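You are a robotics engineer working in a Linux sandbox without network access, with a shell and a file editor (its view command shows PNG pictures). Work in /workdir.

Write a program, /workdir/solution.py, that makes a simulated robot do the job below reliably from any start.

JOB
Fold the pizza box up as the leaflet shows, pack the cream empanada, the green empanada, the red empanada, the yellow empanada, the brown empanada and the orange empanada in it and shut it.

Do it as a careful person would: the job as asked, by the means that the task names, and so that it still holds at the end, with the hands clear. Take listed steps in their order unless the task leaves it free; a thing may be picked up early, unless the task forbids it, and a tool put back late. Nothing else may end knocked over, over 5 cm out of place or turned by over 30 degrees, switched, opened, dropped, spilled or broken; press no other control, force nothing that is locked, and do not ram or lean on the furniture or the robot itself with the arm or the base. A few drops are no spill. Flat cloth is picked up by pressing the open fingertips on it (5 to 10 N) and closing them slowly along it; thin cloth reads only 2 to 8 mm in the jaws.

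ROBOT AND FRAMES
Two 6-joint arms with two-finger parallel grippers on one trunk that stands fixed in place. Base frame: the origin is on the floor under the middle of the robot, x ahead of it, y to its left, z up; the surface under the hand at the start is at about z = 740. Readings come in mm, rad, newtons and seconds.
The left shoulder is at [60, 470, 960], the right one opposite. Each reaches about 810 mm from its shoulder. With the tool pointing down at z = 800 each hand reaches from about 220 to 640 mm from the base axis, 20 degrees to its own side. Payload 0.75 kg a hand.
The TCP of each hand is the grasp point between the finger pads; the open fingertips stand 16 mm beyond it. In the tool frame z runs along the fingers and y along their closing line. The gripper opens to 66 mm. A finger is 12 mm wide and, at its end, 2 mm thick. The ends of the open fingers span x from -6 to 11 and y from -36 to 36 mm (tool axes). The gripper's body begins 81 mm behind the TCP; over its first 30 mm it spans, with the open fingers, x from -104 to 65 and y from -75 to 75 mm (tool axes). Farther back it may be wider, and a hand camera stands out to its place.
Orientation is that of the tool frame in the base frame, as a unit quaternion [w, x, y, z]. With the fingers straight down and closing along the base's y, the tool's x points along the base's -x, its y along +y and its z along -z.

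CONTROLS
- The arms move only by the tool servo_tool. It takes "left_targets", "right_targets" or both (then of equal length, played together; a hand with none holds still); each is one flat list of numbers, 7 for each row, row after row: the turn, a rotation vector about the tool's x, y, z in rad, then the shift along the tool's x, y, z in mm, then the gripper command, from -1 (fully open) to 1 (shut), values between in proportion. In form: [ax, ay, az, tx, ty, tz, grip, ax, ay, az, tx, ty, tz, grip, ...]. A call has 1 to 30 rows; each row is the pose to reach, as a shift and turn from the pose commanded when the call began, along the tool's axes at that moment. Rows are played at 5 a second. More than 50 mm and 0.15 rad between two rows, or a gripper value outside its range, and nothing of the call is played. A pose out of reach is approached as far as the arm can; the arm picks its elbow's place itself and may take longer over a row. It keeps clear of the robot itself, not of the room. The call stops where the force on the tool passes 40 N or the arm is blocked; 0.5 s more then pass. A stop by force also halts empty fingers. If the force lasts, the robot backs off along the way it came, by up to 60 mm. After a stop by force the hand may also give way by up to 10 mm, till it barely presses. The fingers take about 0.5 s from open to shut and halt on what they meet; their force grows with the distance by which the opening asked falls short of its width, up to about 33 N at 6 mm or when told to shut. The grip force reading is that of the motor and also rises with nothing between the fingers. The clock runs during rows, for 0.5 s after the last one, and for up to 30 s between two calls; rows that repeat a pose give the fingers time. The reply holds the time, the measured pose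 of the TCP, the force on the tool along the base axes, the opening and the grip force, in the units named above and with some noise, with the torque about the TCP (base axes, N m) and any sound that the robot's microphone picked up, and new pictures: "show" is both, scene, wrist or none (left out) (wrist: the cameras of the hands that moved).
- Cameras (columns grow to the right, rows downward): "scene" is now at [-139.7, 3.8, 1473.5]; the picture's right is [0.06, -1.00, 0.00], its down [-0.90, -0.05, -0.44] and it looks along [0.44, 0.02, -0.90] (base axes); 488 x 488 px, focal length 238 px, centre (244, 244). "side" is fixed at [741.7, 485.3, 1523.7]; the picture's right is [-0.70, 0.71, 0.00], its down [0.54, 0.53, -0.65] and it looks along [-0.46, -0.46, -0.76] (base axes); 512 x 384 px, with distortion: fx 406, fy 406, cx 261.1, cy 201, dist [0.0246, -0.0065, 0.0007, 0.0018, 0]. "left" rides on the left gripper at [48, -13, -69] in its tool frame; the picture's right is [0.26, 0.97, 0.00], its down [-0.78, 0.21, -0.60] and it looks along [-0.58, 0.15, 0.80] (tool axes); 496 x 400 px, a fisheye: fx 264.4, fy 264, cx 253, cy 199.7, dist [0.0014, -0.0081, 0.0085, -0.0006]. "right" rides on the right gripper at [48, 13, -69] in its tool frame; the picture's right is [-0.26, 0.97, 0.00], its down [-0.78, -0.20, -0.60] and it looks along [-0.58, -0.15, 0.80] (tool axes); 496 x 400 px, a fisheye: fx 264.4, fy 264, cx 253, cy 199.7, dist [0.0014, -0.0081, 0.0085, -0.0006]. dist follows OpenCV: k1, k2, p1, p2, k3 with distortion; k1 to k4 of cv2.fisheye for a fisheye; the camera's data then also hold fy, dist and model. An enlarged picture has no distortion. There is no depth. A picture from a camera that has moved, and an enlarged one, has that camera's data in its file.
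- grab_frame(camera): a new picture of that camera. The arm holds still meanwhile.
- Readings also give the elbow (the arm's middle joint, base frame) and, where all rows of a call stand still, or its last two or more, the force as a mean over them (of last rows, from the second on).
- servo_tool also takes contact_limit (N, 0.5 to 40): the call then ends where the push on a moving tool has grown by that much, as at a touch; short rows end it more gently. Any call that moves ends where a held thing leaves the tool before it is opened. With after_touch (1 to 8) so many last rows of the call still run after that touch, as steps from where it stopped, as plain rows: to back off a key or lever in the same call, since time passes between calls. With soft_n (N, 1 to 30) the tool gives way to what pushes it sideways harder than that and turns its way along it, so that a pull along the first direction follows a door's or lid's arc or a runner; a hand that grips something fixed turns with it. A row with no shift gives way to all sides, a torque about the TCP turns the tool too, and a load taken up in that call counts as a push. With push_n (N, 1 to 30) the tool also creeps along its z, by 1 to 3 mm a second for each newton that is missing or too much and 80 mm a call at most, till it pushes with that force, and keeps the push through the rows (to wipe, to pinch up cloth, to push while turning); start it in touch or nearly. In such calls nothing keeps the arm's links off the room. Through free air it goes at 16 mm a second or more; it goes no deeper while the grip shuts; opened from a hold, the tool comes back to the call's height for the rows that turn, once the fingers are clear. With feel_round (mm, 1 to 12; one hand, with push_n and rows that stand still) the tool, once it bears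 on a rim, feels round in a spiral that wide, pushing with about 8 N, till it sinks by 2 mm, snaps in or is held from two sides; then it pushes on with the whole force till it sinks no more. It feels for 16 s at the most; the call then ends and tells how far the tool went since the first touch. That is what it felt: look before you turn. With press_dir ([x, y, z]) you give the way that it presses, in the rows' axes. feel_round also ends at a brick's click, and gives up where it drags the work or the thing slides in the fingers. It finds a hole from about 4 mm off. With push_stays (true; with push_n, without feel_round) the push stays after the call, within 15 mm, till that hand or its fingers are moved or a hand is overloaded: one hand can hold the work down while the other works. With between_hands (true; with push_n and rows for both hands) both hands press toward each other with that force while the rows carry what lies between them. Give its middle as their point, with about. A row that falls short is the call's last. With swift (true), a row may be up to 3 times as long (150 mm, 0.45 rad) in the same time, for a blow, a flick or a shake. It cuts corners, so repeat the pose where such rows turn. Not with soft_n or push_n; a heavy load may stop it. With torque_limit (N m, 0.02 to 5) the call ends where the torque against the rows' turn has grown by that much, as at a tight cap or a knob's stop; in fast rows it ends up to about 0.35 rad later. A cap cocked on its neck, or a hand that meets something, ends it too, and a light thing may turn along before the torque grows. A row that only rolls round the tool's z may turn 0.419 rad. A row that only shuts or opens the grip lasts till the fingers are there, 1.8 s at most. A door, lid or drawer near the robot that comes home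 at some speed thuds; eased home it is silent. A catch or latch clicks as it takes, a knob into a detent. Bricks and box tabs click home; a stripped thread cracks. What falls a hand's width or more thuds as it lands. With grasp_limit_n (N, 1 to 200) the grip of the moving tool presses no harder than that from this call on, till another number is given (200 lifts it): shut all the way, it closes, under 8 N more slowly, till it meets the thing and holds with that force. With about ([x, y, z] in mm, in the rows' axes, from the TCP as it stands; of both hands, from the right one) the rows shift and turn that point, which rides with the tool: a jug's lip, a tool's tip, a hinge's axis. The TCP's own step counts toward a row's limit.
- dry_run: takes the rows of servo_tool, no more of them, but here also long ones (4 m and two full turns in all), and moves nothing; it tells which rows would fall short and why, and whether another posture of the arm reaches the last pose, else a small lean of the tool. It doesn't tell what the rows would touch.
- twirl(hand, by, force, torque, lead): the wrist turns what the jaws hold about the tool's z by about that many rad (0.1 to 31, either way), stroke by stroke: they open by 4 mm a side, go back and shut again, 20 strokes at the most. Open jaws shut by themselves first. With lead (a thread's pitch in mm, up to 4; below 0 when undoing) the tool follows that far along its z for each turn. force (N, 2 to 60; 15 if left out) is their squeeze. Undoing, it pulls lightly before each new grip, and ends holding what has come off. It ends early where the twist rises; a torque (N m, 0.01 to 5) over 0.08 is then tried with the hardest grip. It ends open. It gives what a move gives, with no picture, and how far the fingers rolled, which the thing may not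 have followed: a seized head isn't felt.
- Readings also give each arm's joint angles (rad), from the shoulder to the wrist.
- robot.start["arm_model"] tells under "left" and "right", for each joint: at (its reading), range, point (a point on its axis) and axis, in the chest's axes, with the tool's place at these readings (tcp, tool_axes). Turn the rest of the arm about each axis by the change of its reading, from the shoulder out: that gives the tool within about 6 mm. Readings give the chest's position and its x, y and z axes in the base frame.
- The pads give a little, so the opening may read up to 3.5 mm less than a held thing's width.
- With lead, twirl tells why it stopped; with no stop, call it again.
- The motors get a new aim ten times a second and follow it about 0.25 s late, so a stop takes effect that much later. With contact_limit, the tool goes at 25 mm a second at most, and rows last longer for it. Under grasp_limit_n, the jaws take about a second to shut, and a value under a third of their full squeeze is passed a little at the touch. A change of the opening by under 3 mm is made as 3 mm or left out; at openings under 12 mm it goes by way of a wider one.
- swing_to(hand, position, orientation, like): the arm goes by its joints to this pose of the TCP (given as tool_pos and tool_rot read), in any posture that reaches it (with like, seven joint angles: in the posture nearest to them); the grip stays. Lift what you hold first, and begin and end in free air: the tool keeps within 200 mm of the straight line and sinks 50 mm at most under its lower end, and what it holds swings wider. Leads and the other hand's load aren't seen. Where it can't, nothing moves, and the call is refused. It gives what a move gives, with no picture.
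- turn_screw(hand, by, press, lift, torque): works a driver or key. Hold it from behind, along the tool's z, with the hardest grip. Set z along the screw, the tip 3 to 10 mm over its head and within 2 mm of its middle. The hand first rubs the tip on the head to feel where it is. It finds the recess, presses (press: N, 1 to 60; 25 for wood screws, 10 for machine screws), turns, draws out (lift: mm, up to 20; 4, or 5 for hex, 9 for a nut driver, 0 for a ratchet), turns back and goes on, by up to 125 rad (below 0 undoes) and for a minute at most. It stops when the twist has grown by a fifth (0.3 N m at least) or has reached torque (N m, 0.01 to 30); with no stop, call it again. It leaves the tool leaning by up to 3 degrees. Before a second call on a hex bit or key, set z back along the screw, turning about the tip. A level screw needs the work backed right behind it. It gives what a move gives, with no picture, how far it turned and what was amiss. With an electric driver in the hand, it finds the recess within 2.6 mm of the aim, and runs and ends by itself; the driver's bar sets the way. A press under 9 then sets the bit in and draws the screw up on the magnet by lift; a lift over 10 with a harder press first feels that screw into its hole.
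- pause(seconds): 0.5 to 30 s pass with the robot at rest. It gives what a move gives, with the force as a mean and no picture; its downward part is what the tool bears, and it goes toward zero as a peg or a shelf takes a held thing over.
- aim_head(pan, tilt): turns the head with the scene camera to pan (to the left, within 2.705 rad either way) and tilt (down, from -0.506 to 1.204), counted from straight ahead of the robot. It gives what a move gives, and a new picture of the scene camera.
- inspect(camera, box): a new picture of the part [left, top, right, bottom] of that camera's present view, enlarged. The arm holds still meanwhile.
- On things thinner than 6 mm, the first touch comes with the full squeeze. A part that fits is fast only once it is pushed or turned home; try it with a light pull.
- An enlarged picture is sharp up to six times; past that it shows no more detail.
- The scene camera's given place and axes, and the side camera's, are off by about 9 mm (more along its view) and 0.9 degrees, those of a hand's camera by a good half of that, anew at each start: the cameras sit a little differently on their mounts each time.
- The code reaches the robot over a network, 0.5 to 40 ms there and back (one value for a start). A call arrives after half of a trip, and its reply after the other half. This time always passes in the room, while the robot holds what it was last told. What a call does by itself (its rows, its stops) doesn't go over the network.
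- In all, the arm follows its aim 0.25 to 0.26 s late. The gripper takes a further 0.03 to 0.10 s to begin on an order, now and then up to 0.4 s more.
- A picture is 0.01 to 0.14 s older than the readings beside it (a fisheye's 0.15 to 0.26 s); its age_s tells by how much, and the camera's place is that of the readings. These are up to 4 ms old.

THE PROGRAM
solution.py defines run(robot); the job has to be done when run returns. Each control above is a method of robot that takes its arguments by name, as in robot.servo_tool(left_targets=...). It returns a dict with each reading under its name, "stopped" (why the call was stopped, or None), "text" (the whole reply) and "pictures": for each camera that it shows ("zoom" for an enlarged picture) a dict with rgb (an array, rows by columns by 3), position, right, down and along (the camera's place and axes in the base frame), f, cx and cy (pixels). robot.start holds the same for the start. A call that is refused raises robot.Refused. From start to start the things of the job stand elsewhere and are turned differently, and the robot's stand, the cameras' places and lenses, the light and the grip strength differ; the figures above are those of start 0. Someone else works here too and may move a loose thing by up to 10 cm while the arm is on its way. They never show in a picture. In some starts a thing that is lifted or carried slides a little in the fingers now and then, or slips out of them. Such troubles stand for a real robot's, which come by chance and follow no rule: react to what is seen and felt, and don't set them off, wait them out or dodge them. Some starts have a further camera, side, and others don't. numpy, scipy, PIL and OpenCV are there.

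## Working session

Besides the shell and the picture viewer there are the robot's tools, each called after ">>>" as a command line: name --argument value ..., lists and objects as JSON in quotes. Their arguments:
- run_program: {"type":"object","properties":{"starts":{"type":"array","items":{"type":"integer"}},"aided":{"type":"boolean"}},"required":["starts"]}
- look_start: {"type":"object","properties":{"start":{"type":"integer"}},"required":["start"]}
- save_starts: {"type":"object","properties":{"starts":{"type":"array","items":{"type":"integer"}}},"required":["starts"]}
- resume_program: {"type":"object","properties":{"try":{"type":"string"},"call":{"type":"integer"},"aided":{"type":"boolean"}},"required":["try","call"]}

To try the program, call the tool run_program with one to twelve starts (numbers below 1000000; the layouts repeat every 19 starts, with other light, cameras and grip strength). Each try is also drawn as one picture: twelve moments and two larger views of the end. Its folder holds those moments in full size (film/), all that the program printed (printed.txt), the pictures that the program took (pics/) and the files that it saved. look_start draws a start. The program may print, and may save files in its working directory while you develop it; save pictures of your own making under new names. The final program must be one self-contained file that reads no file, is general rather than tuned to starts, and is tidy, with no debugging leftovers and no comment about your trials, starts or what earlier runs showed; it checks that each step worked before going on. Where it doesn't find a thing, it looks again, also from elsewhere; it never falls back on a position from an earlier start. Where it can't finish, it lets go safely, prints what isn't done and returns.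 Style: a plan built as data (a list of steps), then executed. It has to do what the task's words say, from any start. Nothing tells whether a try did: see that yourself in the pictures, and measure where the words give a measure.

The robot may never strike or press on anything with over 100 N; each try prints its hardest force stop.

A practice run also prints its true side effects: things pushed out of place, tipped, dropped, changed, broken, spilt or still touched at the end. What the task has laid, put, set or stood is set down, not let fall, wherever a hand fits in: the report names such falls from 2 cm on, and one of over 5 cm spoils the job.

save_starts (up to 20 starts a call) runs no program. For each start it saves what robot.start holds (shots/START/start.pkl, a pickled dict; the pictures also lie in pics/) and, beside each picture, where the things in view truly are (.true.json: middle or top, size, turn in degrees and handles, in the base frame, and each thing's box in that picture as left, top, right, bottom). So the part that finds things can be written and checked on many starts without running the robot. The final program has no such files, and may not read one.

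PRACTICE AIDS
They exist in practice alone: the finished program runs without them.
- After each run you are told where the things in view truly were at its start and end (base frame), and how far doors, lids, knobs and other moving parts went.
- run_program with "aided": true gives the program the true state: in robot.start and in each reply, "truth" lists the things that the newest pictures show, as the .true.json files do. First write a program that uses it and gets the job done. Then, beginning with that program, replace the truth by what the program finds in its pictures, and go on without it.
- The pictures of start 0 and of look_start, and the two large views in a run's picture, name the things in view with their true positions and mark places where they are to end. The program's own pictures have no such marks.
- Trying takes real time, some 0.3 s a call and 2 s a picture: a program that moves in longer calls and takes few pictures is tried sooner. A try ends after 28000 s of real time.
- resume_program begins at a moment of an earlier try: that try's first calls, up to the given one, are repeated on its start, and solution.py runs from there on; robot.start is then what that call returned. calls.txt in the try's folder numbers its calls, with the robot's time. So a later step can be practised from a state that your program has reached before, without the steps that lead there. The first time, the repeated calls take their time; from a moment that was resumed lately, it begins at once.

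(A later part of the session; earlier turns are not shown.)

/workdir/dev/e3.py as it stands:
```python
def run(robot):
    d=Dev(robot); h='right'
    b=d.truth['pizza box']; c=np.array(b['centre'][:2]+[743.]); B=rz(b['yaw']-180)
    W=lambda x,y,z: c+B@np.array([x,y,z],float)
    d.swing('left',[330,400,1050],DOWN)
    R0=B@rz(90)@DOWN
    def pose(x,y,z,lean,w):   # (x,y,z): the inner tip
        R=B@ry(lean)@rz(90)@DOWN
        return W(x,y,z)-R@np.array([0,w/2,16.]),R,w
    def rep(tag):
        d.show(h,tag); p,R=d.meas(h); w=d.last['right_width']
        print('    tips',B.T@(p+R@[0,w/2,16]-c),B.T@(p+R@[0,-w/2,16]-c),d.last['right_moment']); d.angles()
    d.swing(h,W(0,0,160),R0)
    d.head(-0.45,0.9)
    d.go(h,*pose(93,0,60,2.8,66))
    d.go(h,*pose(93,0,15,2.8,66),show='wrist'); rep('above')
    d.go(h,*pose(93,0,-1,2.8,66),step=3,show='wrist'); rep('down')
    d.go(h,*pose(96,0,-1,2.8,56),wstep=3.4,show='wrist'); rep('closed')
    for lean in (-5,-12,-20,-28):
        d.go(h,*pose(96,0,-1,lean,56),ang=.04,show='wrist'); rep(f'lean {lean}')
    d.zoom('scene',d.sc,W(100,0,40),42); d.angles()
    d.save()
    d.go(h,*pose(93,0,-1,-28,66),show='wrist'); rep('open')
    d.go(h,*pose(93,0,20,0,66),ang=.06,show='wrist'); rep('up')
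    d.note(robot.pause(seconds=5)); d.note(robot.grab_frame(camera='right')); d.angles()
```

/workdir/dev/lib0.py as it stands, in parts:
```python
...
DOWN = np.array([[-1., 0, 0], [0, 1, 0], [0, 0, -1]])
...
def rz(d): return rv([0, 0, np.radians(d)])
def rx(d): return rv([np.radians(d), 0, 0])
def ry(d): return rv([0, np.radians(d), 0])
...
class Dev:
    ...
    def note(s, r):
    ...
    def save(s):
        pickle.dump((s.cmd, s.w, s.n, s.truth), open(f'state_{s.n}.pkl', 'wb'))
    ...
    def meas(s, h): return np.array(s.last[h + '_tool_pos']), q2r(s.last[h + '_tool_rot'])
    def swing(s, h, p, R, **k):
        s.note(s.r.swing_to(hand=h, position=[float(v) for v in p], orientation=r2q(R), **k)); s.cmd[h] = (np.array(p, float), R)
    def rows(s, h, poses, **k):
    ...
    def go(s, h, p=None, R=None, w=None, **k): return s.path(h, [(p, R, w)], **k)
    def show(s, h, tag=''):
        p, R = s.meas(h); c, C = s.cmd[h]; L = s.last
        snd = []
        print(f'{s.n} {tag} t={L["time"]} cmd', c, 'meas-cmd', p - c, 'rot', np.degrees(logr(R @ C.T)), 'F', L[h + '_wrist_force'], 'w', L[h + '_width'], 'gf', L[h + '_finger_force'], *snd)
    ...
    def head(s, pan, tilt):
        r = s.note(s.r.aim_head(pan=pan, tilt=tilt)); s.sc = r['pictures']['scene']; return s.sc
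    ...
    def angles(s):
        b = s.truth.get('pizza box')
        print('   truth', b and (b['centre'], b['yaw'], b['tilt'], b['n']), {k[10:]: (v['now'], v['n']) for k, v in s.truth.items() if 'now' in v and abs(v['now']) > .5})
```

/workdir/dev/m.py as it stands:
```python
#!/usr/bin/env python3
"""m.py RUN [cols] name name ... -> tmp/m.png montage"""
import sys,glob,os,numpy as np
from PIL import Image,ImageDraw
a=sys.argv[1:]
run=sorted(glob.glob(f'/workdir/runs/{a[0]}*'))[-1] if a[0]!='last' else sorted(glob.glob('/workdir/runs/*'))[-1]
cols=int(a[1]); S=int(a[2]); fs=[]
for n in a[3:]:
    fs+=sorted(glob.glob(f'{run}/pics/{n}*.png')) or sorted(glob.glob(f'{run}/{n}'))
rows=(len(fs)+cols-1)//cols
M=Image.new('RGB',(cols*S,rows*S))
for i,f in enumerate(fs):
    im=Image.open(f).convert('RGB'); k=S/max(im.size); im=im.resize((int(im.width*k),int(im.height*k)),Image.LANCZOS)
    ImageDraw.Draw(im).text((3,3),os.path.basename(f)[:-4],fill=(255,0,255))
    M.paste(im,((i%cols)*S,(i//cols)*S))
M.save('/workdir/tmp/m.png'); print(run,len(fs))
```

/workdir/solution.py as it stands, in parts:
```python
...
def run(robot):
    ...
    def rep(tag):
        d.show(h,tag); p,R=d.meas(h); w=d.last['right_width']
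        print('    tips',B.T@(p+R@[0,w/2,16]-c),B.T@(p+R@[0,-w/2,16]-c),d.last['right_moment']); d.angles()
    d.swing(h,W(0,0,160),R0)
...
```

>>> run_program --starts '[18]' --aided true

```text
start 18: the program ran to its end; ended at 25 s after 16 calls; force stops 0; side effects: none; picture: runs/009_start18/film.png
truly, at the start (base frame, mm): pizza box middle [383.0, -314.0, 741.0], turned 170.0 degrees; empanada middle [460.0, 176.0, 754.0], turned 134.0 degrees; pizza box inside top [383.0, -316.0, 743.0], turned 170.0 degrees; empanada middle [524.0, 101.0, 754.0], turned 124.0 degrees; empanada middle [401.0, 126.0, 754.0], turned 127.0 degrees; empanada middle [465.0, 50.0, 754.0], turned 137.0 degrees; empanada middle [341.0, 75.0, 754.0], turned 135.0 degrees; empanada middle [405.0, 0.0, 754.0], turned 126.0 degrees; baking sheet middle [434.0, 89.0, 744.0], turned 130.0 degrees; pizza box front wall middle [405.0, -185.0, 741.0], turned to -0.0 degrees (shut 90.0, open 0.0); pizza box right front ear middle [282.0, -162.0, 741.0], turned to -0.0 degrees (shut 90.0, open 0.0); pizza box right side middle [259.0, -293.0, 741.0], turned to 0.0 degrees (shut 90.0, open 0.0); pizza box wall top middle [410.0, -158.0, 741.0], turned to 0.0 degrees (shut 90.0, open 0.0); pizza box inner wall middle [414.0, -132.0, 741.0], turned to 0.0 degrees (shut 90.0, open 0.0); pizza box left front ear middle [529.0, -205.0, 741.0], turned to -0.0 degrees (shut 90.0, open 0.0); pizza box left side middle [507.0, -336.0, 741.0], turned to 0.0 degrees (shut 90.0, open 0.0)
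truly, at the end (base frame, mm): pizza box middle [379.0, -317.0, 742.0], turned 172.0 degrees; empanada middle [460.0, 176.0, 754.0], turned 134.0 degrees; pizza box inside top [379.0, -318.0, 743.0], turned 172.0 degrees; empanada middle [524.0, 101.0, 754.0], turned 124.0 degrees; empanada middle [401.0, 126.0, 754.0], turned 127.0 degrees; empanada middle [465.0, 50.0, 754.0], turned 137.0 degrees; empanada middle [341.0, 75.0, 754.0], turned 135.0 degrees; empanada middle [405.0, 0.0, 754.0], turned 126.0 degrees; pizza box left side middle [503.0, -335.0, 742.0], turned to 1.4 degrees (shut 90.0, open 0.0); pizza box left back ear middle [484.0, -464.0, 742.0], turned to 0.0 degrees (shut 90.0, open 0.0); pizza box left front ear middle [522.0, -204.0, 742.0], turned to 0.0 degrees (shut 90.0, open 0.0); pizza box leaflet middle [673.0, -359.0, 873.0], turned -95.0 degrees; pizza box back wall middle [360.0, -446.0, 741.0], turned to -0.0 degrees (shut 90.0, open 0.0); pizza box front wall middle [397.0, -187.0, 742.0], turned to 0.1 degrees (shut 90.0, open 0.0); pizza box wall top middle [401.0, -160.0, 742.0], turned to -0.0 degrees (shut 90.0, open 0.0); pizza box inner wall middle [405.0, -134.0, 742.0], turned to -0.0 degrees (shut 90.0, open 0.0)
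truly, parts that move: pizza box front wall turns from 90 (shut) to 0 (open) degrees: -0 at the start, -0 to 0.1 on the way, 0.1 at the end; pizza box right front ear turns from 90 (shut) to 0 (open) degrees: -0 at the start, -0 to -0 on the way, -0 at the end; pizza box right side turns from 90 (shut) to 0 (open) degrees: 0 at the start, 0 to 0 on the way, 0 at the end; pizza box wall top turns from 90 (shut) to 0 (open) degrees: 0 at the start, 0 to 0 on the way, -0 at the end; pizza box inner wall turns from 90 (shut) to 0 (open) degrees: 0 at the start, 0 to 0 on the way, -0 at the end; pizza box left front ear turns from 90 (shut) to 0 (open) degrees: -0 at the start, -0 to -0 on the way, 0 at the end; pizza box left side turns from 90 (shut) to 0 (open) degrees: 0 at the start, 0 to 1.4 on the way, 1.4 at the end; pizza box back wall turns from 90 (shut) to 0 (open) degrees: -0 at the start, -0 to -0 on the way, -0 at the end
5 above t=7.4 cmd [ 507.8 -336.   772.4] meas-cmd [-3.5  1.2 -4. ] rot [-0.1  0.4  0.2] F [0.4, 0.7, 1.4] w 65.9 gf 0.0
    tips [89.3  0.4 11.2] [155.1   0.6   7.6] [-0.02, 0.03, -0.01]
   truth ([383.0, -314.0, 741.0], 170.0, 0, 5) {}
6 down t=9.1 cmd [ 507.8 -336.   756.4] meas-cmd [-3.3  1.1  1.4] rot [-0.1  0.4  0.2] F [-5.0, -0.9, 10.3] w 65.1 gf 0.0
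    tips [89.9  0.4  0.6] [154.9   0.6  -3. ] [-0.12, -0.18, -0.06]
   truth ([383.0, -314.0, 741.0], 170.0, 0, 6) {}
7 closed t=10.4 cmd [ 505.9 -335.7  756.6] meas-cmd [-1.4  0.9  1.1] rot [-0.1  0.3  0.2] F [-3.6, 0.2, 9.8] w 56.6 gf 3.1
    tips [94.1  0.5  0.2] [150.7   0.7  -2.8] [0.03, 0.2, 0.06]
   truth ([384.0, -315.0, 741.0], 170.0, 0, 7) {}
8 lean -5 t=11.7 cmd [ 503.6 -335.3  760.4] meas-cmd [-1.2  0.4  1. ] rot [0.2 0.7 0.3] F [-1.3, 0.0, 14.0] w 56.2 gf 1.9
    tips [94.4  0.1  0.3] [150.4   0.3   4.6] [0.02, 0.58, 0.01]
   truth ([384.0, -315.0, 741.0], 170.0, 0, 8) {'left side': (1.4, 8)}
9 lean -12 t=13.1 cmd [ 501.2 -334.8  763.5] meas-cmd [-1.5 -0.1  0.9] rot [0.  0.7 0.2] F [-2.9, -0.2, 15.3] w 55.9 gf 0.7
    tips [94.3 -0.4  0.2] [149.1  -0.2  11.2] [0.01, 0.61, 0.02]
   truth ([384.0, -315.0, 741.0], 170.0, 0, 9) {'left side': (1.4, 9)}
10 lean -20 t=14.4 cmd [ 498.1 -334.3  766.6] meas-cmd [-0.1 -0.2  1.2] rot [-0.3  0.2 -0.2] F [-3.5, -0.4, 14.6] w 55.9 gf 0.4
    tips [95.9 -0.3  0.3] [148.5  -0.4  19.2] [-0.05, 0.57, -0.01]
   truth ([386.0, -314.0, 741.0], 170.0, 0, 10) {'left side': (1.4, 10)}
11 lean -28 t=15.7 cmd [ 494.5 -333.7  769.3] meas-cmd [ 0.5 -1.   1.1] rot [-0.2  0.3 -0.1] F [-4.0, 1.2, 15.3] w 55.5 gf 0.1
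    tips [96.8 -1.   0.3] [145.9  -1.   26.1] [-0.03, 0.49, -0.03]
   truth ([387.0, -314.0, 741.0], 170.0, 0, 11) {'left side': (1.4, 11)}
   truth ([387.0, -314.0, 741.0], 170.0, 0, 12) {'left side': (1.4, 12)}
13 open t=16.9 cmd [ 495.9 -333.9  771.6] meas-cmd [ 1.8 -0.8  1.2] rot [ 0.1 -0.3  0.2] F [0.9, 0.8, 8.1] w 65.1 gf 0.1
    tips [95.5 -0.5  0.3] [152.8  -0.4  31.1] [-0.07, 0.2, 0.0]
   truth ([385.0, -315.0, 741.0], 171.0, 0, 13) {'left side': (1.4, 13)}
14 up t=19.4 cmd [ 507.1 -335.9  779. ] meas-cmd [-6.6 -0.5 -7.7] rot [-0.6  1.   0. ] F [-3.2, -0.6, 1.2] w 65.9 gf 0.1
    tips [86.4 -1.9 12.8] [152.3  -1.9  11.8] [-0.01, -0.09, -0.03]
   truth ([379.0, -317.0, 742.0], 172.0, 0, 14) {'left side': (1.4, 14)}
   truth ([379.0, -317.0, 742.0], 172.0, 0, 16) {'left side': (1.4, 16)}
```

```bash
cd /workdir; dev/m.py last 4 370 '0[0-9][1-9]_right' '0[1-9]0_right' '*zoom'
```

```text
/workdir/runs/009_start18 11
```

View /workdir/tmp/m.png

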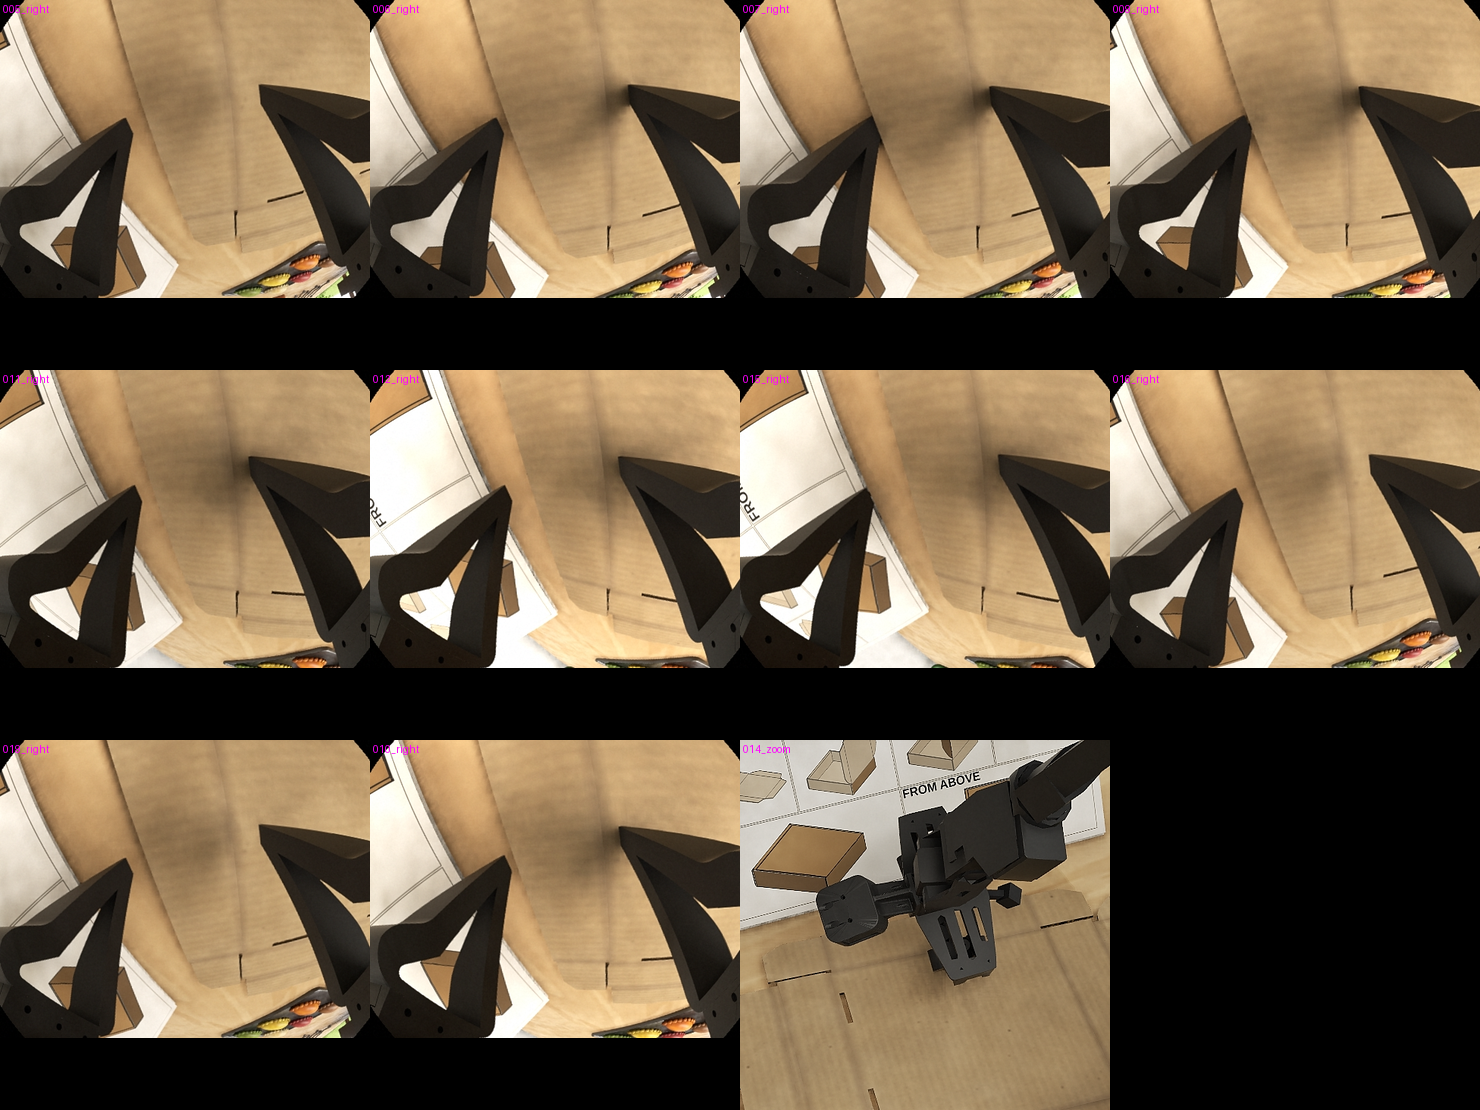

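```bash
cd /workdir; sed -i 's/pose(96,0,-1,2.8,56)/pose(97,0,-1,2.8,50)/; s/pose(96,0,-1,lean,56)/pose(97,0,-1,lean,50)/; s/for lean in (-5,-12,-20,-28)/for lean in (-5,-15,-28,-38)/; s/pose(93,0,-1,-28,66)/pose(95,0,-1,-38,66)/' dev/e3.py
cat dev/lib0.py dev/e3.py > solution.py
```

```text
(no output)
```

>>> run_program --starts '[18]' --aided true

```text
start 18: the program ran to its end; ended at 26 s after 16 calls; force stops 0; side effects: none; picture: runs/010_start18/film.png
truly, at the start (base frame, mm): pizza box middle [383.0, -314.0, 741.0], turned 170.0 degrees; empanada middle [460.0, 176.0, 754.0], turned 134.0 degrees; pizza box inside top [383.0, -316.0, 743.0], turned 170.0 degrees; empanada middle [524.0, 101.0, 754.0], turned 124.0 degrees; empanada middle [401.0, 126.0, 754.0], turned 127.0 degrees; empanada middle [465.0, 50.0, 754.0], turned 137.0 degrees; empanada middle [341.0, 75.0, 754.0], turned 135.0 degrees; empanada middle [405.0, 0.0, 754.0], turned 126.0 degrees; baking sheet middle [434.0, 89.0, 744.0], turned 130.0 degrees; pizza box front wall middle [405.0, -185.0, 741.0], turned to -0.0 degrees (shut 90.0, open 0.0); pizza box right front ear middle [282.0, -162.0, 741.0], turned to -0.0 degrees (shut 90.0, open 0.0); pizza box right side middle [259.0, -293.0, 741.0], turned to 0.0 degrees (shut 90.0, open 0.0); pizza box wall top middle [410.0, -158.0, 741.0], turned to 0.0 degrees (shut 90.0, open 0.0); pizza box inner wall middle [414.0, -132.0, 741.0], turned to 0.0 degrees (shut 90.0, open 0.0); pizza box left front ear middle [529.0, -205.0, 741.0], turned to -0.0 degrees (shut 90.0, open 0.0); pizza box left side middle [507.0, -336.0, 741.0], turned to 0.0 degrees (shut 90.0, open 0.0)
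truly, at the end (base frame, mm): pizza box middle [376.0, -316.0, 742.0], turned 172.0 degrees; empanada middle [460.0, 176.0, 754.0], turned 134.0 degrees; pizza box inside top [376.0, -318.0, 743.0], turned 172.0 degrees; empanada middle [524.0, 101.0, 754.0], turned 124.0 degrees; empanada middle [401.0, 126.0, 754.0], turned 127.0 degrees; empanada middle [465.0, 50.0, 754.0], turned 137.0 degrees; empanada middle [341.0, 75.0, 754.0], turned 135.0 degrees; empanada middle [405.0, 0.0, 754.0], turned 126.0 degrees; pizza box left side middle [501.0, -334.0, 742.0], turned to 0.3 degrees (shut 90.0, open 0.0); pizza box left back ear middle [482.0, -463.0, 742.0], turned to 0.0 degrees (shut 90.0, open 0.0); pizza box left front ear middle [519.0, -203.0, 742.0], turned to 0.0 degrees (shut 90.0, open 0.0); pizza box leaflet middle [673.0, -359.0, 873.0], turned -95.0 degrees; pizza box back wall middle [358.0, -446.0, 741.0], turned to -0.0 degrees (shut 90.0, open 0.0); pizza box front wall middle [395.0, -187.0, 742.0], turned to 0.0 degrees (shut 90.0, open 0.0); pizza box wall top middle [398.0, -160.0, 742.0], turned to -0.0 degrees (shut 90.0, open 0.0); pizza box inner wall middle [402.0, -133.0, 742.0], turned to -0.0 degrees (shut 90.0, open 0.0)
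truly, parts that move: pizza box front wall turns from 90 (shut) to 0 (open) degrees: -0 at the start, -0 to -0 on the way, 0 at the end; pizza box right front ear turns from 90 (shut) to 0 (open) degrees: -0 at the start, -0 to -0 on the way, -0 at the end; pizza box right side turns from 90 (shut) to 0 (open) degrees: 0 at the start, 0 to 0 on the way, 0 at the end; pizza box wall top turns from 90 (shut) to 0 (open) degrees: 0 at the start, 0 to 0 on the way, -0 at the end; pizza box inner wall turns from 90 (shut) to 0 (open) degrees: 0 at the start, 0 to 0 on the way, -0 at the end; pizza box left front ear turns from 90 (shut) to 0 (open) degrees: -0 at the start, -0 to -0 on the way, 0 at the end; pizza box left side turns from 90 (shut) to 0 (open) degrees: 0 at the start, 0 to 0.6 on the way, 0.3 at the end; pizza box back wall turns from 90 (shut) to 0 (open) degrees: -0 at the start, -0 to -0 on the way, -0 at the end
5 above t=7.4 cmd [ 507.8 -336.   772.4] meas-cmd [-3.2  1.8 -4.6] rot [-0.4  0.5  0.2] F [0.7, 0.2, 2.1] w 65.9 gf 0.0
    tips [89.5  1.  10.7] [155.3   1.2   7. ] [-0.03, 0.02, -0.01]
   truth ([383.0, -314.0, 741.0], 170.0, 0, 5) {}
6 down t=9.1 cmd [ 507.8 -336.   756.4] meas-cmd [-3.1  0.5  1.4] rot [-0.4  0.5  0.1] F [-4.3, -0.8, 10.3] w 65.1 gf 0.2
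    tips [90.2 -0.2  0.7] [155.2  -0.1  -3. ] [-0.11, -0.13, -0.06]
   truth ([383.0, -314.0, 741.0], 170.0, 0, 6) {}
7 closed t=10.8 cmd [ 503.9 -335.3  756.8] meas-cmd [ 1.7 -0.1  1. ] rot [0.  0.  0.1] F [3.5, 0.9, 11.4] w 52.2 gf 7.1
    tips [97.6  0.2  0.1] [149.7   0.3  -2.5] [0.0, 0.42, 0.14]
   truth ([383.0, -315.0, 741.0], 170.0, 0, 7) {'left side': (0.6, 7)}
8 lean -5 t=12.1 cmd [ 501.7 -334.9  760.1] meas-cmd [ 0.9 -0.5  1.1] rot [ 0.1  0.4 -0.1] F [1.2, -0.2, 11.6] w 50.3 gf 0.5
    tips [97.7 -0.3  0.2] [147.9  -0.3   4.3] [0.03, 0.41, 0.02]
   truth ([384.0, -315.0, 741.0], 170.0, 0, 8) {}
9 lean -15 t=13.6 cmd [ 498.2 -334.3  763.9] meas-cmd [ 0.9 -1.1  1.3] rot [-0.2  0.4 -0.2] F [-1.5, -0.9, 13.4] w 50.3 gf 0.0
    tips [97.8 -0.9  0.4] [146.4  -1.   13.1] [0.0, 0.5, 0.02]
   truth ([384.0, -315.0, 741.0], 170.0, 0, 9) {}
10 lean -28 t=15.4 cmd [ 492.9 -333.4  767.9] meas-cmd [ 0.7 -1.9  1.2] rot [-0.3  0.  -0. ] F [-2.5, 0.1, 12.3] w 50.0 gf 0.1
    tips [98.1 -1.9  0.2] [142.2  -1.8  23.7] [-0.04, 0.39, -0.03]
   truth ([384.0, -315.0, 741.0], 170.0, 0, 10) {}
11 lean -38 t=17.1 cmd [ 488.2 -332.6  770. ] meas-cmd [ 2.5 -2.1  1.8] rot [-0.3 -0.3 -0.2] F [-0.4, -1.2, 7.7] w 49.6 gf 0.0
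    tips [100.1  -1.8   0.9] [139.   -1.8  31.6] [0.01, 0.16, 0.03]
   truth ([385.0, -314.0, 741.0], 170.0, 0, 11) {}
   truth ([385.0, -314.0, 741.0], 170.0, 0, 12) {}
13 open t=17.8 cmd [ 492.5 -333.3  774.9] meas-cmd [ 2.2 -1.4  1.5] rot [-0.4 -0.4 -0.1] F [-0.8, -1.0, 9.9] w 64.8 gf 0.0
    tips [98.2 -1.1  0.7] [148.9  -1.   41. ] [-0.1, 0.21, -0.02]
   truth ([384.0, -314.0, 741.0], 171.0, 0, 13) {}
14 up t=20.7 cmd [ 507.1 -335.9  779. ] meas-cmd [-7.6 -0.9 -7. ] rot [-0.5  0.8 -0.1] F [-4.0, -0.3, 1.9] w 65.9 gf 0.0
    tips [85.6 -2.3 13.4] [151.4  -2.5  12.6] [-0.05, -0.03, -0.05]
   truth ([376.0, -316.0, 742.0], 172.0, 0, 14) {}
   truth ([376.0, -316.0, 742.0], 172.0, 0, 16) {}
```

```bash
cd /workdir; dev/m.py last 4 370 '00[5-9]_right' '01*_right' '*zoom'
```

```text
/workdir/runs/010_start18 11
```

View /workdir/tmp/m.png

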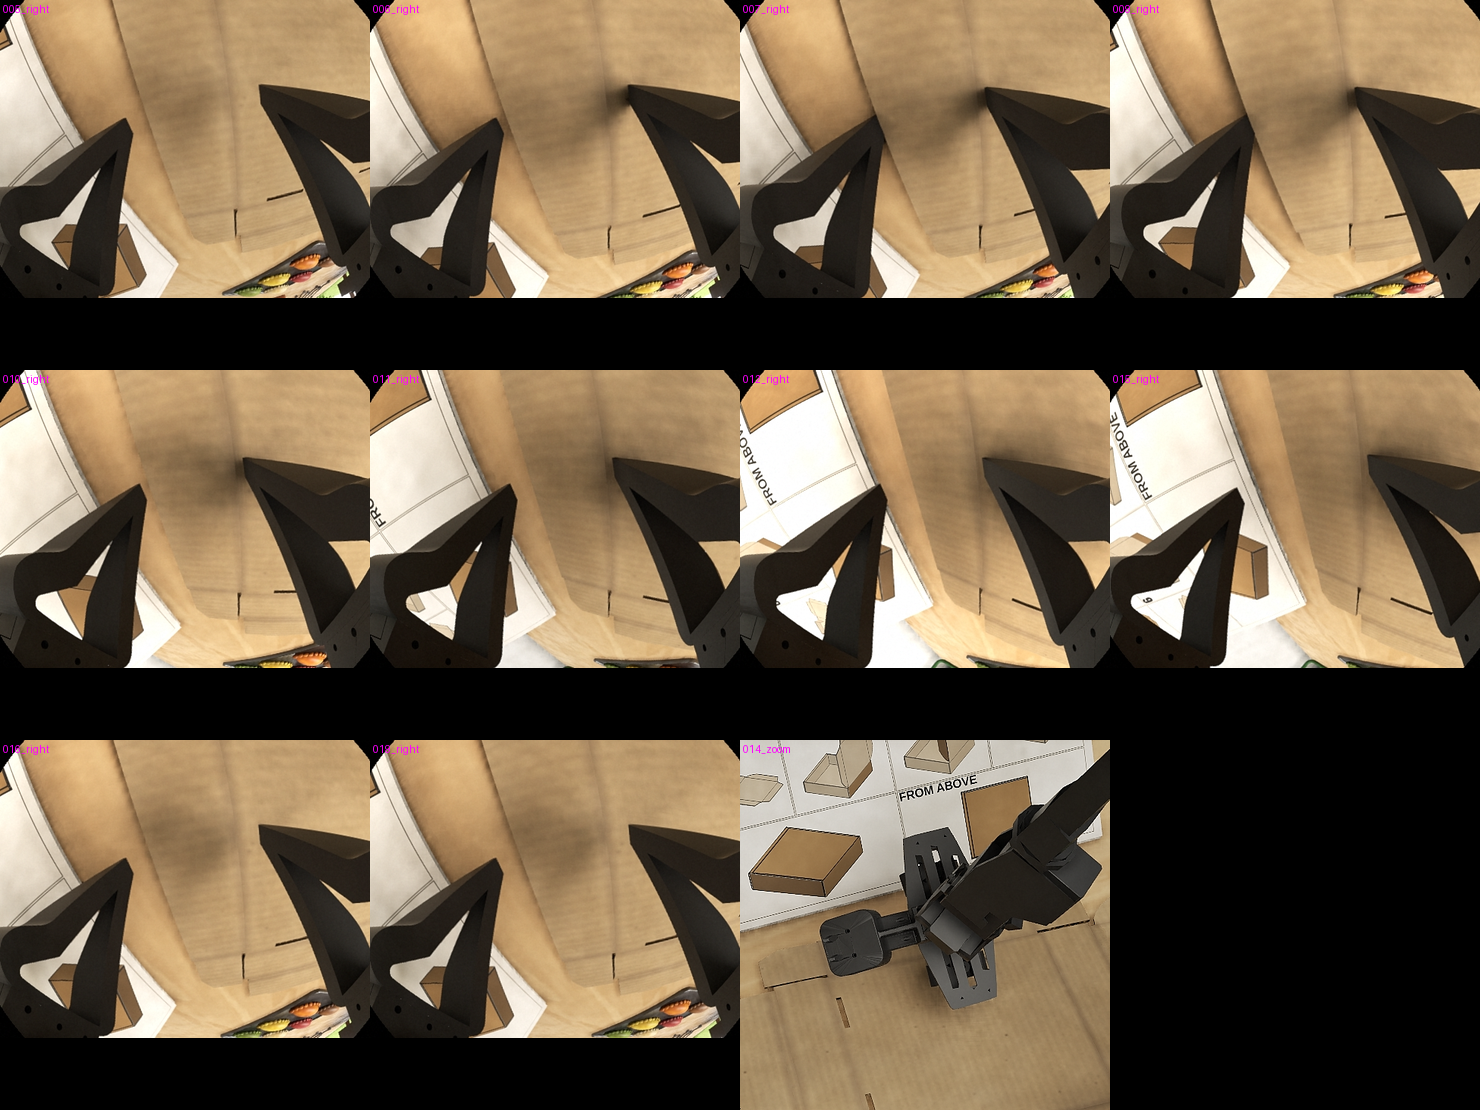

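```bash
cd /workdir; cat > dev/e3.py <<'EOF'
def run(robot):
    d=Dev(robot); h='right'
    b=d.truth['pizza box']; c=np.array(b['centre'][:2]+[743.]); B=rz(b['yaw']-180)
    W=lambda x,y,z: c+B@np.array([x,y,z],float)
    d.swing('left',[330,400,1050],DOWN)
    R0=B@rz(90)@DOWN
    def pose(x,y,z,lean,w):   # (x,y,z): the inner tip
        R=B@ry(lean)@rz(90)@DOWN
        return W(x,y,z)-R@np.array([0,w/2,16.]),R,w
    def rep(tag):
        d.show(h,tag); p,R=d.meas(h); w=d.last['right_width']
        print('    tips',B.T@(p+R@[0,w/2,16]-c),B.T@(p+R@[0,-w/2,16]-c),d.last['right_moment']); d.angles()
    d.swing(h,W(0,0,160),R0)
    d.head(-0.45,0.9)
    d.go(h,*pose(91,0,60,2.8,66))
    d.go(h,*pose(91,0,15,2.8,66))
    d.go(h,*pose(91,0,-4,2.8,66),step=3,show='wrist'); rep('down')
    d.go(h,*pose(93,0,-4,2.8,56),wstep=3.4); rep('closed')
    d.rows(h,[pose(94,0,-4,-3,52),pose(95,0,-4,-10,49),pose(96,0,-4,-17,46),pose(97,0,-4,-24,43)],show='wrist'); rep('rolled')
    d.note(robot.pause(seconds=2)); d.note(robot.grab_frame(camera='right')); rep('wait')
    d.save()
    d.go(h,*pose(95,0,-1,-24,66),show='wrist'); rep('open')
    d.go(h,*pose(93,0,60,-24,66))
    d.go(h,*pose(93,0,60,0,66),ang=.06,show='wrist'); rep('up')
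    d.note(robot.pause(seconds=5)); d.note(robot.grab_frame(camera='right')); d.angles()
EOF
cat dev/lib0.py dev/e3.py > solution.py
```

```text
(no output)
```

>>> run_program --starts '[18]' --aided true

```text
start 18: the program ran to its end; ended at 24 s after 15 calls; force stops 0; side effects: none; picture: runs/011_start18/film.png
truly, at the start (base frame, mm): pizza box middle [383.0, -314.0, 741.0], turned 170.0 degrees; empanada middle [460.0, 176.0, 754.0], turned 134.0 degrees; pizza box inside top [383.0, -316.0, 743.0], turned 170.0 degrees; empanada middle [524.0, 101.0, 754.0], turned 124.0 degrees; empanada middle [401.0, 126.0, 754.0], turned 127.0 degrees; empanada middle [465.0, 50.0, 754.0], turned 137.0 degrees; empanada middle [341.0, 75.0, 754.0], turned 135.0 degrees; empanada middle [405.0, 0.0, 754.0], turned 126.0 degrees; baking sheet middle [434.0, 89.0, 744.0], turned 130.0 degrees; pizza box front wall middle [405.0, -185.0, 741.0], turned to -0.0 degrees (shut 90.0, open 0.0); pizza box right front ear middle [282.0, -162.0, 741.0], turned to -0.0 degrees (shut 90.0, open 0.0); pizza box right side middle [259.0, -293.0, 741.0], turned to 0.0 degrees (shut 90.0, open 0.0); pizza box wall top middle [410.0, -158.0, 741.0], turned to 0.0 degrees (shut 90.0, open 0.0); pizza box inner wall middle [414.0, -132.0, 741.0], turned to 0.0 degrees (shut 90.0, open 0.0); pizza box left front ear middle [529.0, -205.0, 741.0], turned to -0.0 degrees (shut 90.0, open 0.0); pizza box left side middle [507.0, -336.0, 741.0], turned to 0.0 degrees (shut 90.0, open 0.0)
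truly, at the end (base frame, mm): pizza box middle [374.0, -316.0, 742.0], turned 171.0 degrees; empanada middle [460.0, 176.0, 754.0], turned 134.0 degrees; pizza box inside top [374.0, -318.0, 743.0], turned 171.0 degrees; empanada middle [524.0, 101.0, 754.0], turned 124.0 degrees; empanada middle [401.0, 126.0, 754.0], turned 127.0 degrees; empanada middle [465.0, 50.0, 754.0], turned 137.0 degrees; empanada middle [341.0, 75.0, 754.0], turned 135.0 degrees; empanada middle [405.0, 0.0, 754.0], turned 126.0 degrees; pizza box left side middle [498.0, -335.0, 742.0], turned to 0.1 degrees (shut 90.0, open 0.0); pizza box left back ear middle [478.0, -464.0, 742.0], turned to 0.0 degrees (shut 90.0, open 0.0); pizza box left front ear middle [518.0, -204.0, 742.0], turned to 0.0 degrees (shut 90.0, open 0.0); pizza box leaflet middle [673.0, -359.0, 873.0], turned -95.0 degrees; pizza box back wall middle [354.0, -446.0, 742.0], turned to 0.0 degrees (shut 90.0, open 0.0); pizza box front wall middle [394.0, -187.0, 742.0], turned to 0.1 degrees (shut 90.0, open 0.0); pizza box wall top middle [398.0, -160.0, 742.0], turned to -0.0 degrees (shut 90.0, open 0.0); pizza box inner wall middle [402.0, -133.0, 742.0], turned to -0.0 degrees (shut 90.0, open 0.0)
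truly, parts that move: pizza box front wall turns from 90 (shut) to 0 (open) degrees: -0 at the start, -0 to 0.1 on the way, 0.1 at the end; pizza box right front ear turns from 90 (shut) to 0 (open) degrees: -0 at the start, -0 to -0 on the way, -0 at the end; pizza box right side turns from 90 (shut) to 0 (open) degrees: 0 at the start, 0 to 0 on the way, 0 at the end; pizza box wall top turns from 90 (shut) to 0 (open) degrees: 0 at the start, 0 to 0 on the way, -0 at the end; pizza box inner wall turns from 90 (shut) to 0 (open) degrees: 0 at the start, 0 to 0 on the way, -0 at the end; pizza box left front ear turns from 90 (shut) to 0 (open) degrees: -0 at the start, -0 to -0 on the way, 0 at the end; pizza box left side turns from 90 (shut) to 0 (open) degrees: 0 at the start, 0 to 0.1 on the way, 0.1 at the end; pizza box back wall turns from 90 (shut) to 0 (open) degrees: -0 at the start, -0 to -0 on the way, 0 at the end
6 down t=9.3 cmd [ 505.8 -335.7  753.4] meas-cmd [-2.6  1.3  4.2] rot [-0.2  0.3 -0.2] F [-5.8, -1.7, 14.9] w 65.1 gf 0.0
    tips [88.6  0.8  0.4] [153.6   0.6  -3.1] [-0.08, -0.26, -0.12]
   truth ([383.0, -314.0, 741.0], 170.0, 0, 6) {}
7 closed t=10.4 cmd [ 502.9 -335.1  753.6] meas-cmd [0.7 0.8 4. ] rot [ 0.1  0.3 -0.2] F [0.5, -0.5, 16.2] w 58.8 gf 8.7
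    tips [92.1  1.1  0.2] [150.8   0.9  -3. ] [-0.05, 0.66, 0.05]
   truth ([385.0, -314.0, 741.0], 170.0, 0, 7) {}
8 rolled t=11.9 cmd [ 491.5 -333.1  762.4] meas-cmd [ 3.4 -1.2  4.1] rot [ 0.1 -0.4 -0.2] F [-0.4, 0.4, 14.4] w 42.2 gf 0.1
    tips [101.1  -0.4   0.2] [139.6  -0.6  17.6] [-0.04, 0.34, 0.01]
   truth ([383.0, -314.0, 741.0], 170.0, 0, 8) {}
10 wait t=14.4 cmd [ 491.5 -333.1  762.4] meas-cmd [ 3.4 -1.2  4.1] rot [ 0.2 -0.5 -0.1] F [-0.9, 0.4, 13.2] w 42.2 gf 0.0
    tips [101.2  -0.4   0.2] [139.6  -0.6  17.7] [-0.05, 0.31, -0.02]
   truth ([383.0, -314.0, 741.0], 170.0, 0, 10) {}
11 open t=15.3 cmd [ 499.8 -334.6  770. ] meas-cmd [-1.   1.   1.6] rot [ 0.1 -0.5  0.2] F [-0.2, -0.3, 5.5] w 65.1 gf 0.1
    tips [94.5  0.8  0.5] [153.7   0.9  27.5] [0.09, 0.03, 0.01]
   truth ([377.0, -314.0, 741.0], 171.0, 0, 11) {}
13 up t=18.4 cmd [ 507.1 -335.9  819. ] meas-cmd [-6.7 -1.  -7.1] rot [-0.4  1.2  0.3] F [-4.7, -0.8, 0.4] w 65.9 gf 0.0
    tips [86.3 -2.5 53.5] [152.2  -2.1  52.3] [-0.02, -0.04, -0.08]
   truth ([374.0, -316.0, 742.0], 171.0, 0, 13) {}
   truth ([374.0, -316.0, 742.0], 171.0, 0, 15) {}
```

```bash
cd /workdir; dev/m.py last 3 400 '00[5-9]_right' '01*_right' 
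```

```text
/workdir/runs/011_start18 6
```

View /workdir/tmp/m.png

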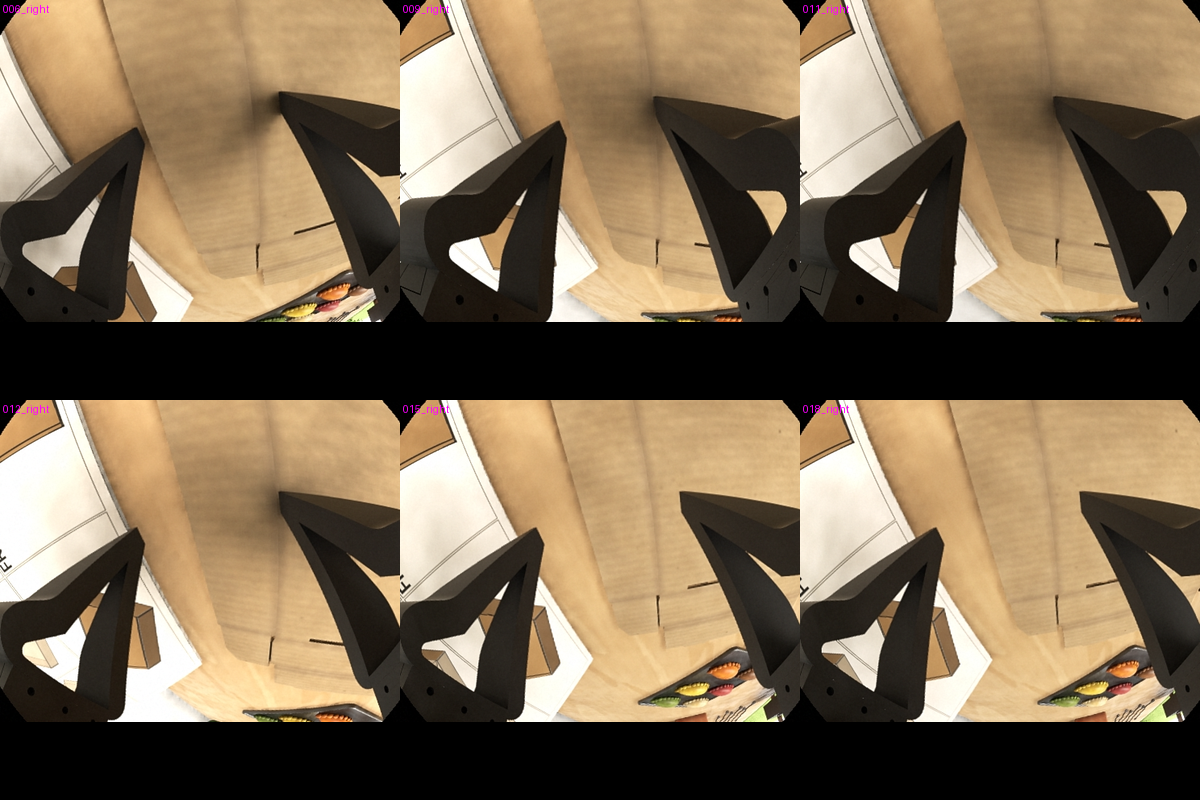

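```bash
cd /workdir; cat > dev/e4.py <<'EOF'
def run(robot):
    d=Dev(robot); h='right'
    b=d.truth['pizza box']; c=np.array(b['centre'][:2]+[743.]); B=rz(b['yaw']-180)
    W=lambda x,y,z: c+B@np.array([x,y,z],float)
    RL=B@rx(-30)@DOWN
    d.swing('left',W(-30,70,100),RL)
    d.go('left',W(-30,70,10)-RL@[0,0,16],w=0)
    d.go('left',W(-30,70,-3)-RL@[0,0,16],step=4); d.show('left')
    def pose(x,y,z,lean,w=66):   # (x,y,z): the outer tip
        R=B@ry(lean)@rz(90)@DOWN
        return W(x,y,z)-R@np.array([0,-w/2,16.]),R,w
    def rep(tag):
        p,R=d.meas(h); w=d.last['right_width']
        t=d.truth.get('pizza box left side')
        print(d.n,tag,'tip',B.T@(p+R@[0,-w/2,16]-c),'F',d.last['right_wrist_force'],w,t and (t['now'],t['n'],t['centre']))
    d.swing(h,*pose(160,-40,80,10)[:2])
    d.go(h,*pose(162,-40,10,10),show='wrist'); rep('above')
    d.go(h,*pose(162,-40,-2,10),step=3,show='wrist'); rep('down')
    d.go(h,*pose(146,-40,-2,10),step=3,show='wrist'); rep('push')
    for z in (2,6,9,12,15,18,22,26,30):
        d.go(h,*pose(146-(48-np.sqrt(48**2-max(z-6,0)**2)),-40,z,10),step=3,show='wrist'); rep(f'z {z}')
EOF
cat dev/lib0.py dev/e4.py > solution.py
```

```text
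(no output)
```

>>> run_program --starts '[0]' --aided true

```text
start 0: the program crashed; ended at 0 s after 1 calls; force stops 0; side effects: none; picture: runs/012_start0/film.png
truly, at the start (base frame, mm): pizza box middle [362.0, -110.0, 741.0], turned 172.0 degrees; empanada middle [316.0, 323.0, 754.0], turned -170.0 degrees; pizza box inside top [362.0, -112.0, 743.0], turned 172.0 degrees; empanada middle [414.0, 334.0, 754.0], turned -180.0 degrees; empanada middle [324.0, 246.0, 754.0], turned -177.0 degrees; empanada middle [422.0, 256.0, 754.0], turned -167.0 degrees; empanada middle [332.0, 168.0, 754.0], turned -169.0 degrees; empanada middle [430.0, 179.0, 754.0], turned -178.0 degrees; pizza box right front ear middle [256.0, 39.0, 741.0], turned to -0.0 degrees (shut 90.0, open 0.0); pizza box front wall middle [380.0, 20.0, 741.0], turned to -0.0 degrees (shut 90.0, open 0.0); pizza box wall top middle [384.0, 47.0, 741.0], turned to 0.0 degrees (shut 90.0, open 0.0); pizza box right side middle [238.0, -92.0, 741.0], turned to 0.0 degrees (shut 90.0, open 0.0); pizza box inner wall middle [388.0, 73.0, 741.0], turned to 0.0 degrees (shut 90.0, open 0.0); baking sheet middle [373.0, 252.0, 744.0], turned -174.0 degrees; pizza box left front ear middle [505.0, 3.0, 741.0], turned to -0.0 degrees (shut 90.0, open 0.0); pizza box right back ear middle [219.0, -221.0, 741.0], turned to 0.0 degrees (shut 90.0, open 0.0)
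truly, at the end (base frame, mm): pizza box middle [362.0, -110.0, 741.0], turned 172.0 degrees; empanada middle [316.0, 323.0, 754.0], turned -170.0 degrees; pizza box inside top [362.0, -112.0, 743.0], turned 172.0 degrees; empanada middle [414.0, 334.0, 754.0], turned -180.0 degrees; empanada middle [324.0, 246.0, 754.0], turned -177.0 degrees; empanada middle [422.0, 256.0, 754.0], turned -167.0 degrees; empanada middle [332.0, 168.0, 754.0], turned -169.0 degrees; empanada middle [430.0, 179.0, 754.0], turned -178.0 degrees; pizza box right front ear middle [256.0, 39.0, 741.0], turned to -0.0 degrees (shut 90.0, open 0.0); pizza box front wall middle [380.0, 20.0, 741.0], turned to -0.0 degrees (shut 90.0, open 0.0); pizza box wall top middle [384.0, 47.0, 741.0], turned to 0.0 degrees (shut 90.0, open 0.0); pizza box right side middle [238.0, -92.0, 741.0], turned to 0.0 degrees (shut 90.0, open 0.0); pizza box inner wall middle [388.0, 73.0, 741.0], turned to 0.0 degrees (shut 90.0, open 0.0); baking sheet middle [373.0, 252.0, 744.0], turned -174.0 degrees; pizza box left front ear middle [505.0, 3.0, 741.0], turned to -0.0 degrees (shut 90.0, open 0.0); pizza box right back ear middle [219.0, -221.0, 741.0], turned to 0.0 degrees (shut 90.0, open 0.0)
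truly, parts that move: pizza box right front ear turns from 90 (shut) to 0 (open) degrees: -0 at the start, -0 to -0 on the way, -0 at the end; pizza box front wall turns from 90 (shut) to 0 (open) degrees: -0 at the start, -0 to -0 on the way, -0 at the end; pizza box wall top turns from 90 (shut) to 0 (open) degrees: 0 at the start, 0 to 0 on the way, 0 at the end; pizza box right side turns from 90 (shut) to 0 (open) degrees: 0 at the start, 0 to 0 on the way, 0 at the end; pizza box inner wall turns from 90 (shut) to 0 (open) degrees: 0 at the start, 0 to 0 on the way, 0 at the end; pizza box left front ear turns from 90 (shut) to 0 (open) degrees: -0 at the start, -0 to -0 on the way, -0 at the end; pizza box right back ear turns from 90 (shut) to 0 (open) degrees: 0 at the start, 0 to 0 on the way, 0 at the end
Traceback (most recent call last):
  File "solution.py", line 82, in run
    d.swing('left',W(-30,70,100),RL)
    ~~~~~~~^^^^^^^^^^^^^^^^^^^^^^^^^
  File "solution.py", line 41, in swing
    s.note(s.r.swing_to(hand=h, position=[float(v) for v in p], orientation=r2q(R), **k)); s.cmd[h] = (np.array(p, float), R)
           ~~~~~~~~~~~~^^^^^^^^^^^^^^^^^^^^^^^^^^^^^^^^^^^^^^^^^^^^^^^^^^^^^^^^^^^^^^^^^
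Refused: it found no way there; nothing moved
```

```bash
cd /workdir; dev/m.py last 4 330 '00[5-9]_right' '01*_right' 
```

```text
Traceback (most recent call last):
    fh = fp.fileno()
         ^^^^^^^^^
AttributeError: '_idat' object has no attribute 'fileno'

During handling of the above exception, another exception occurred:

Traceback (most recent call last):
  File "/workdir/dev/m.py", line 16, in <module>
    M.save('/workdir/tmp/m.png'); print(run,len(fs))
    ~~~~~~^^^^^^^^^^^^^^^^^^^^^^
ValueError: cannot write empty image
```

View /workdir/tmp/m.png

```bash
cd /workdir; python3 - <<'EOF'
s=open('dev/e4.py').read()
s=s.replace("    RL=B@rx(-30)@DOWN\n","    RL=B@rx(-30)@DOWN\n    d.swing(h,[400,-300,950],DOWN)\n")
open('dev/e4.py','w').write(s)
EOF
cat dev/lib0.py dev/e4.py > solution.py
```

```text
(no output)
```

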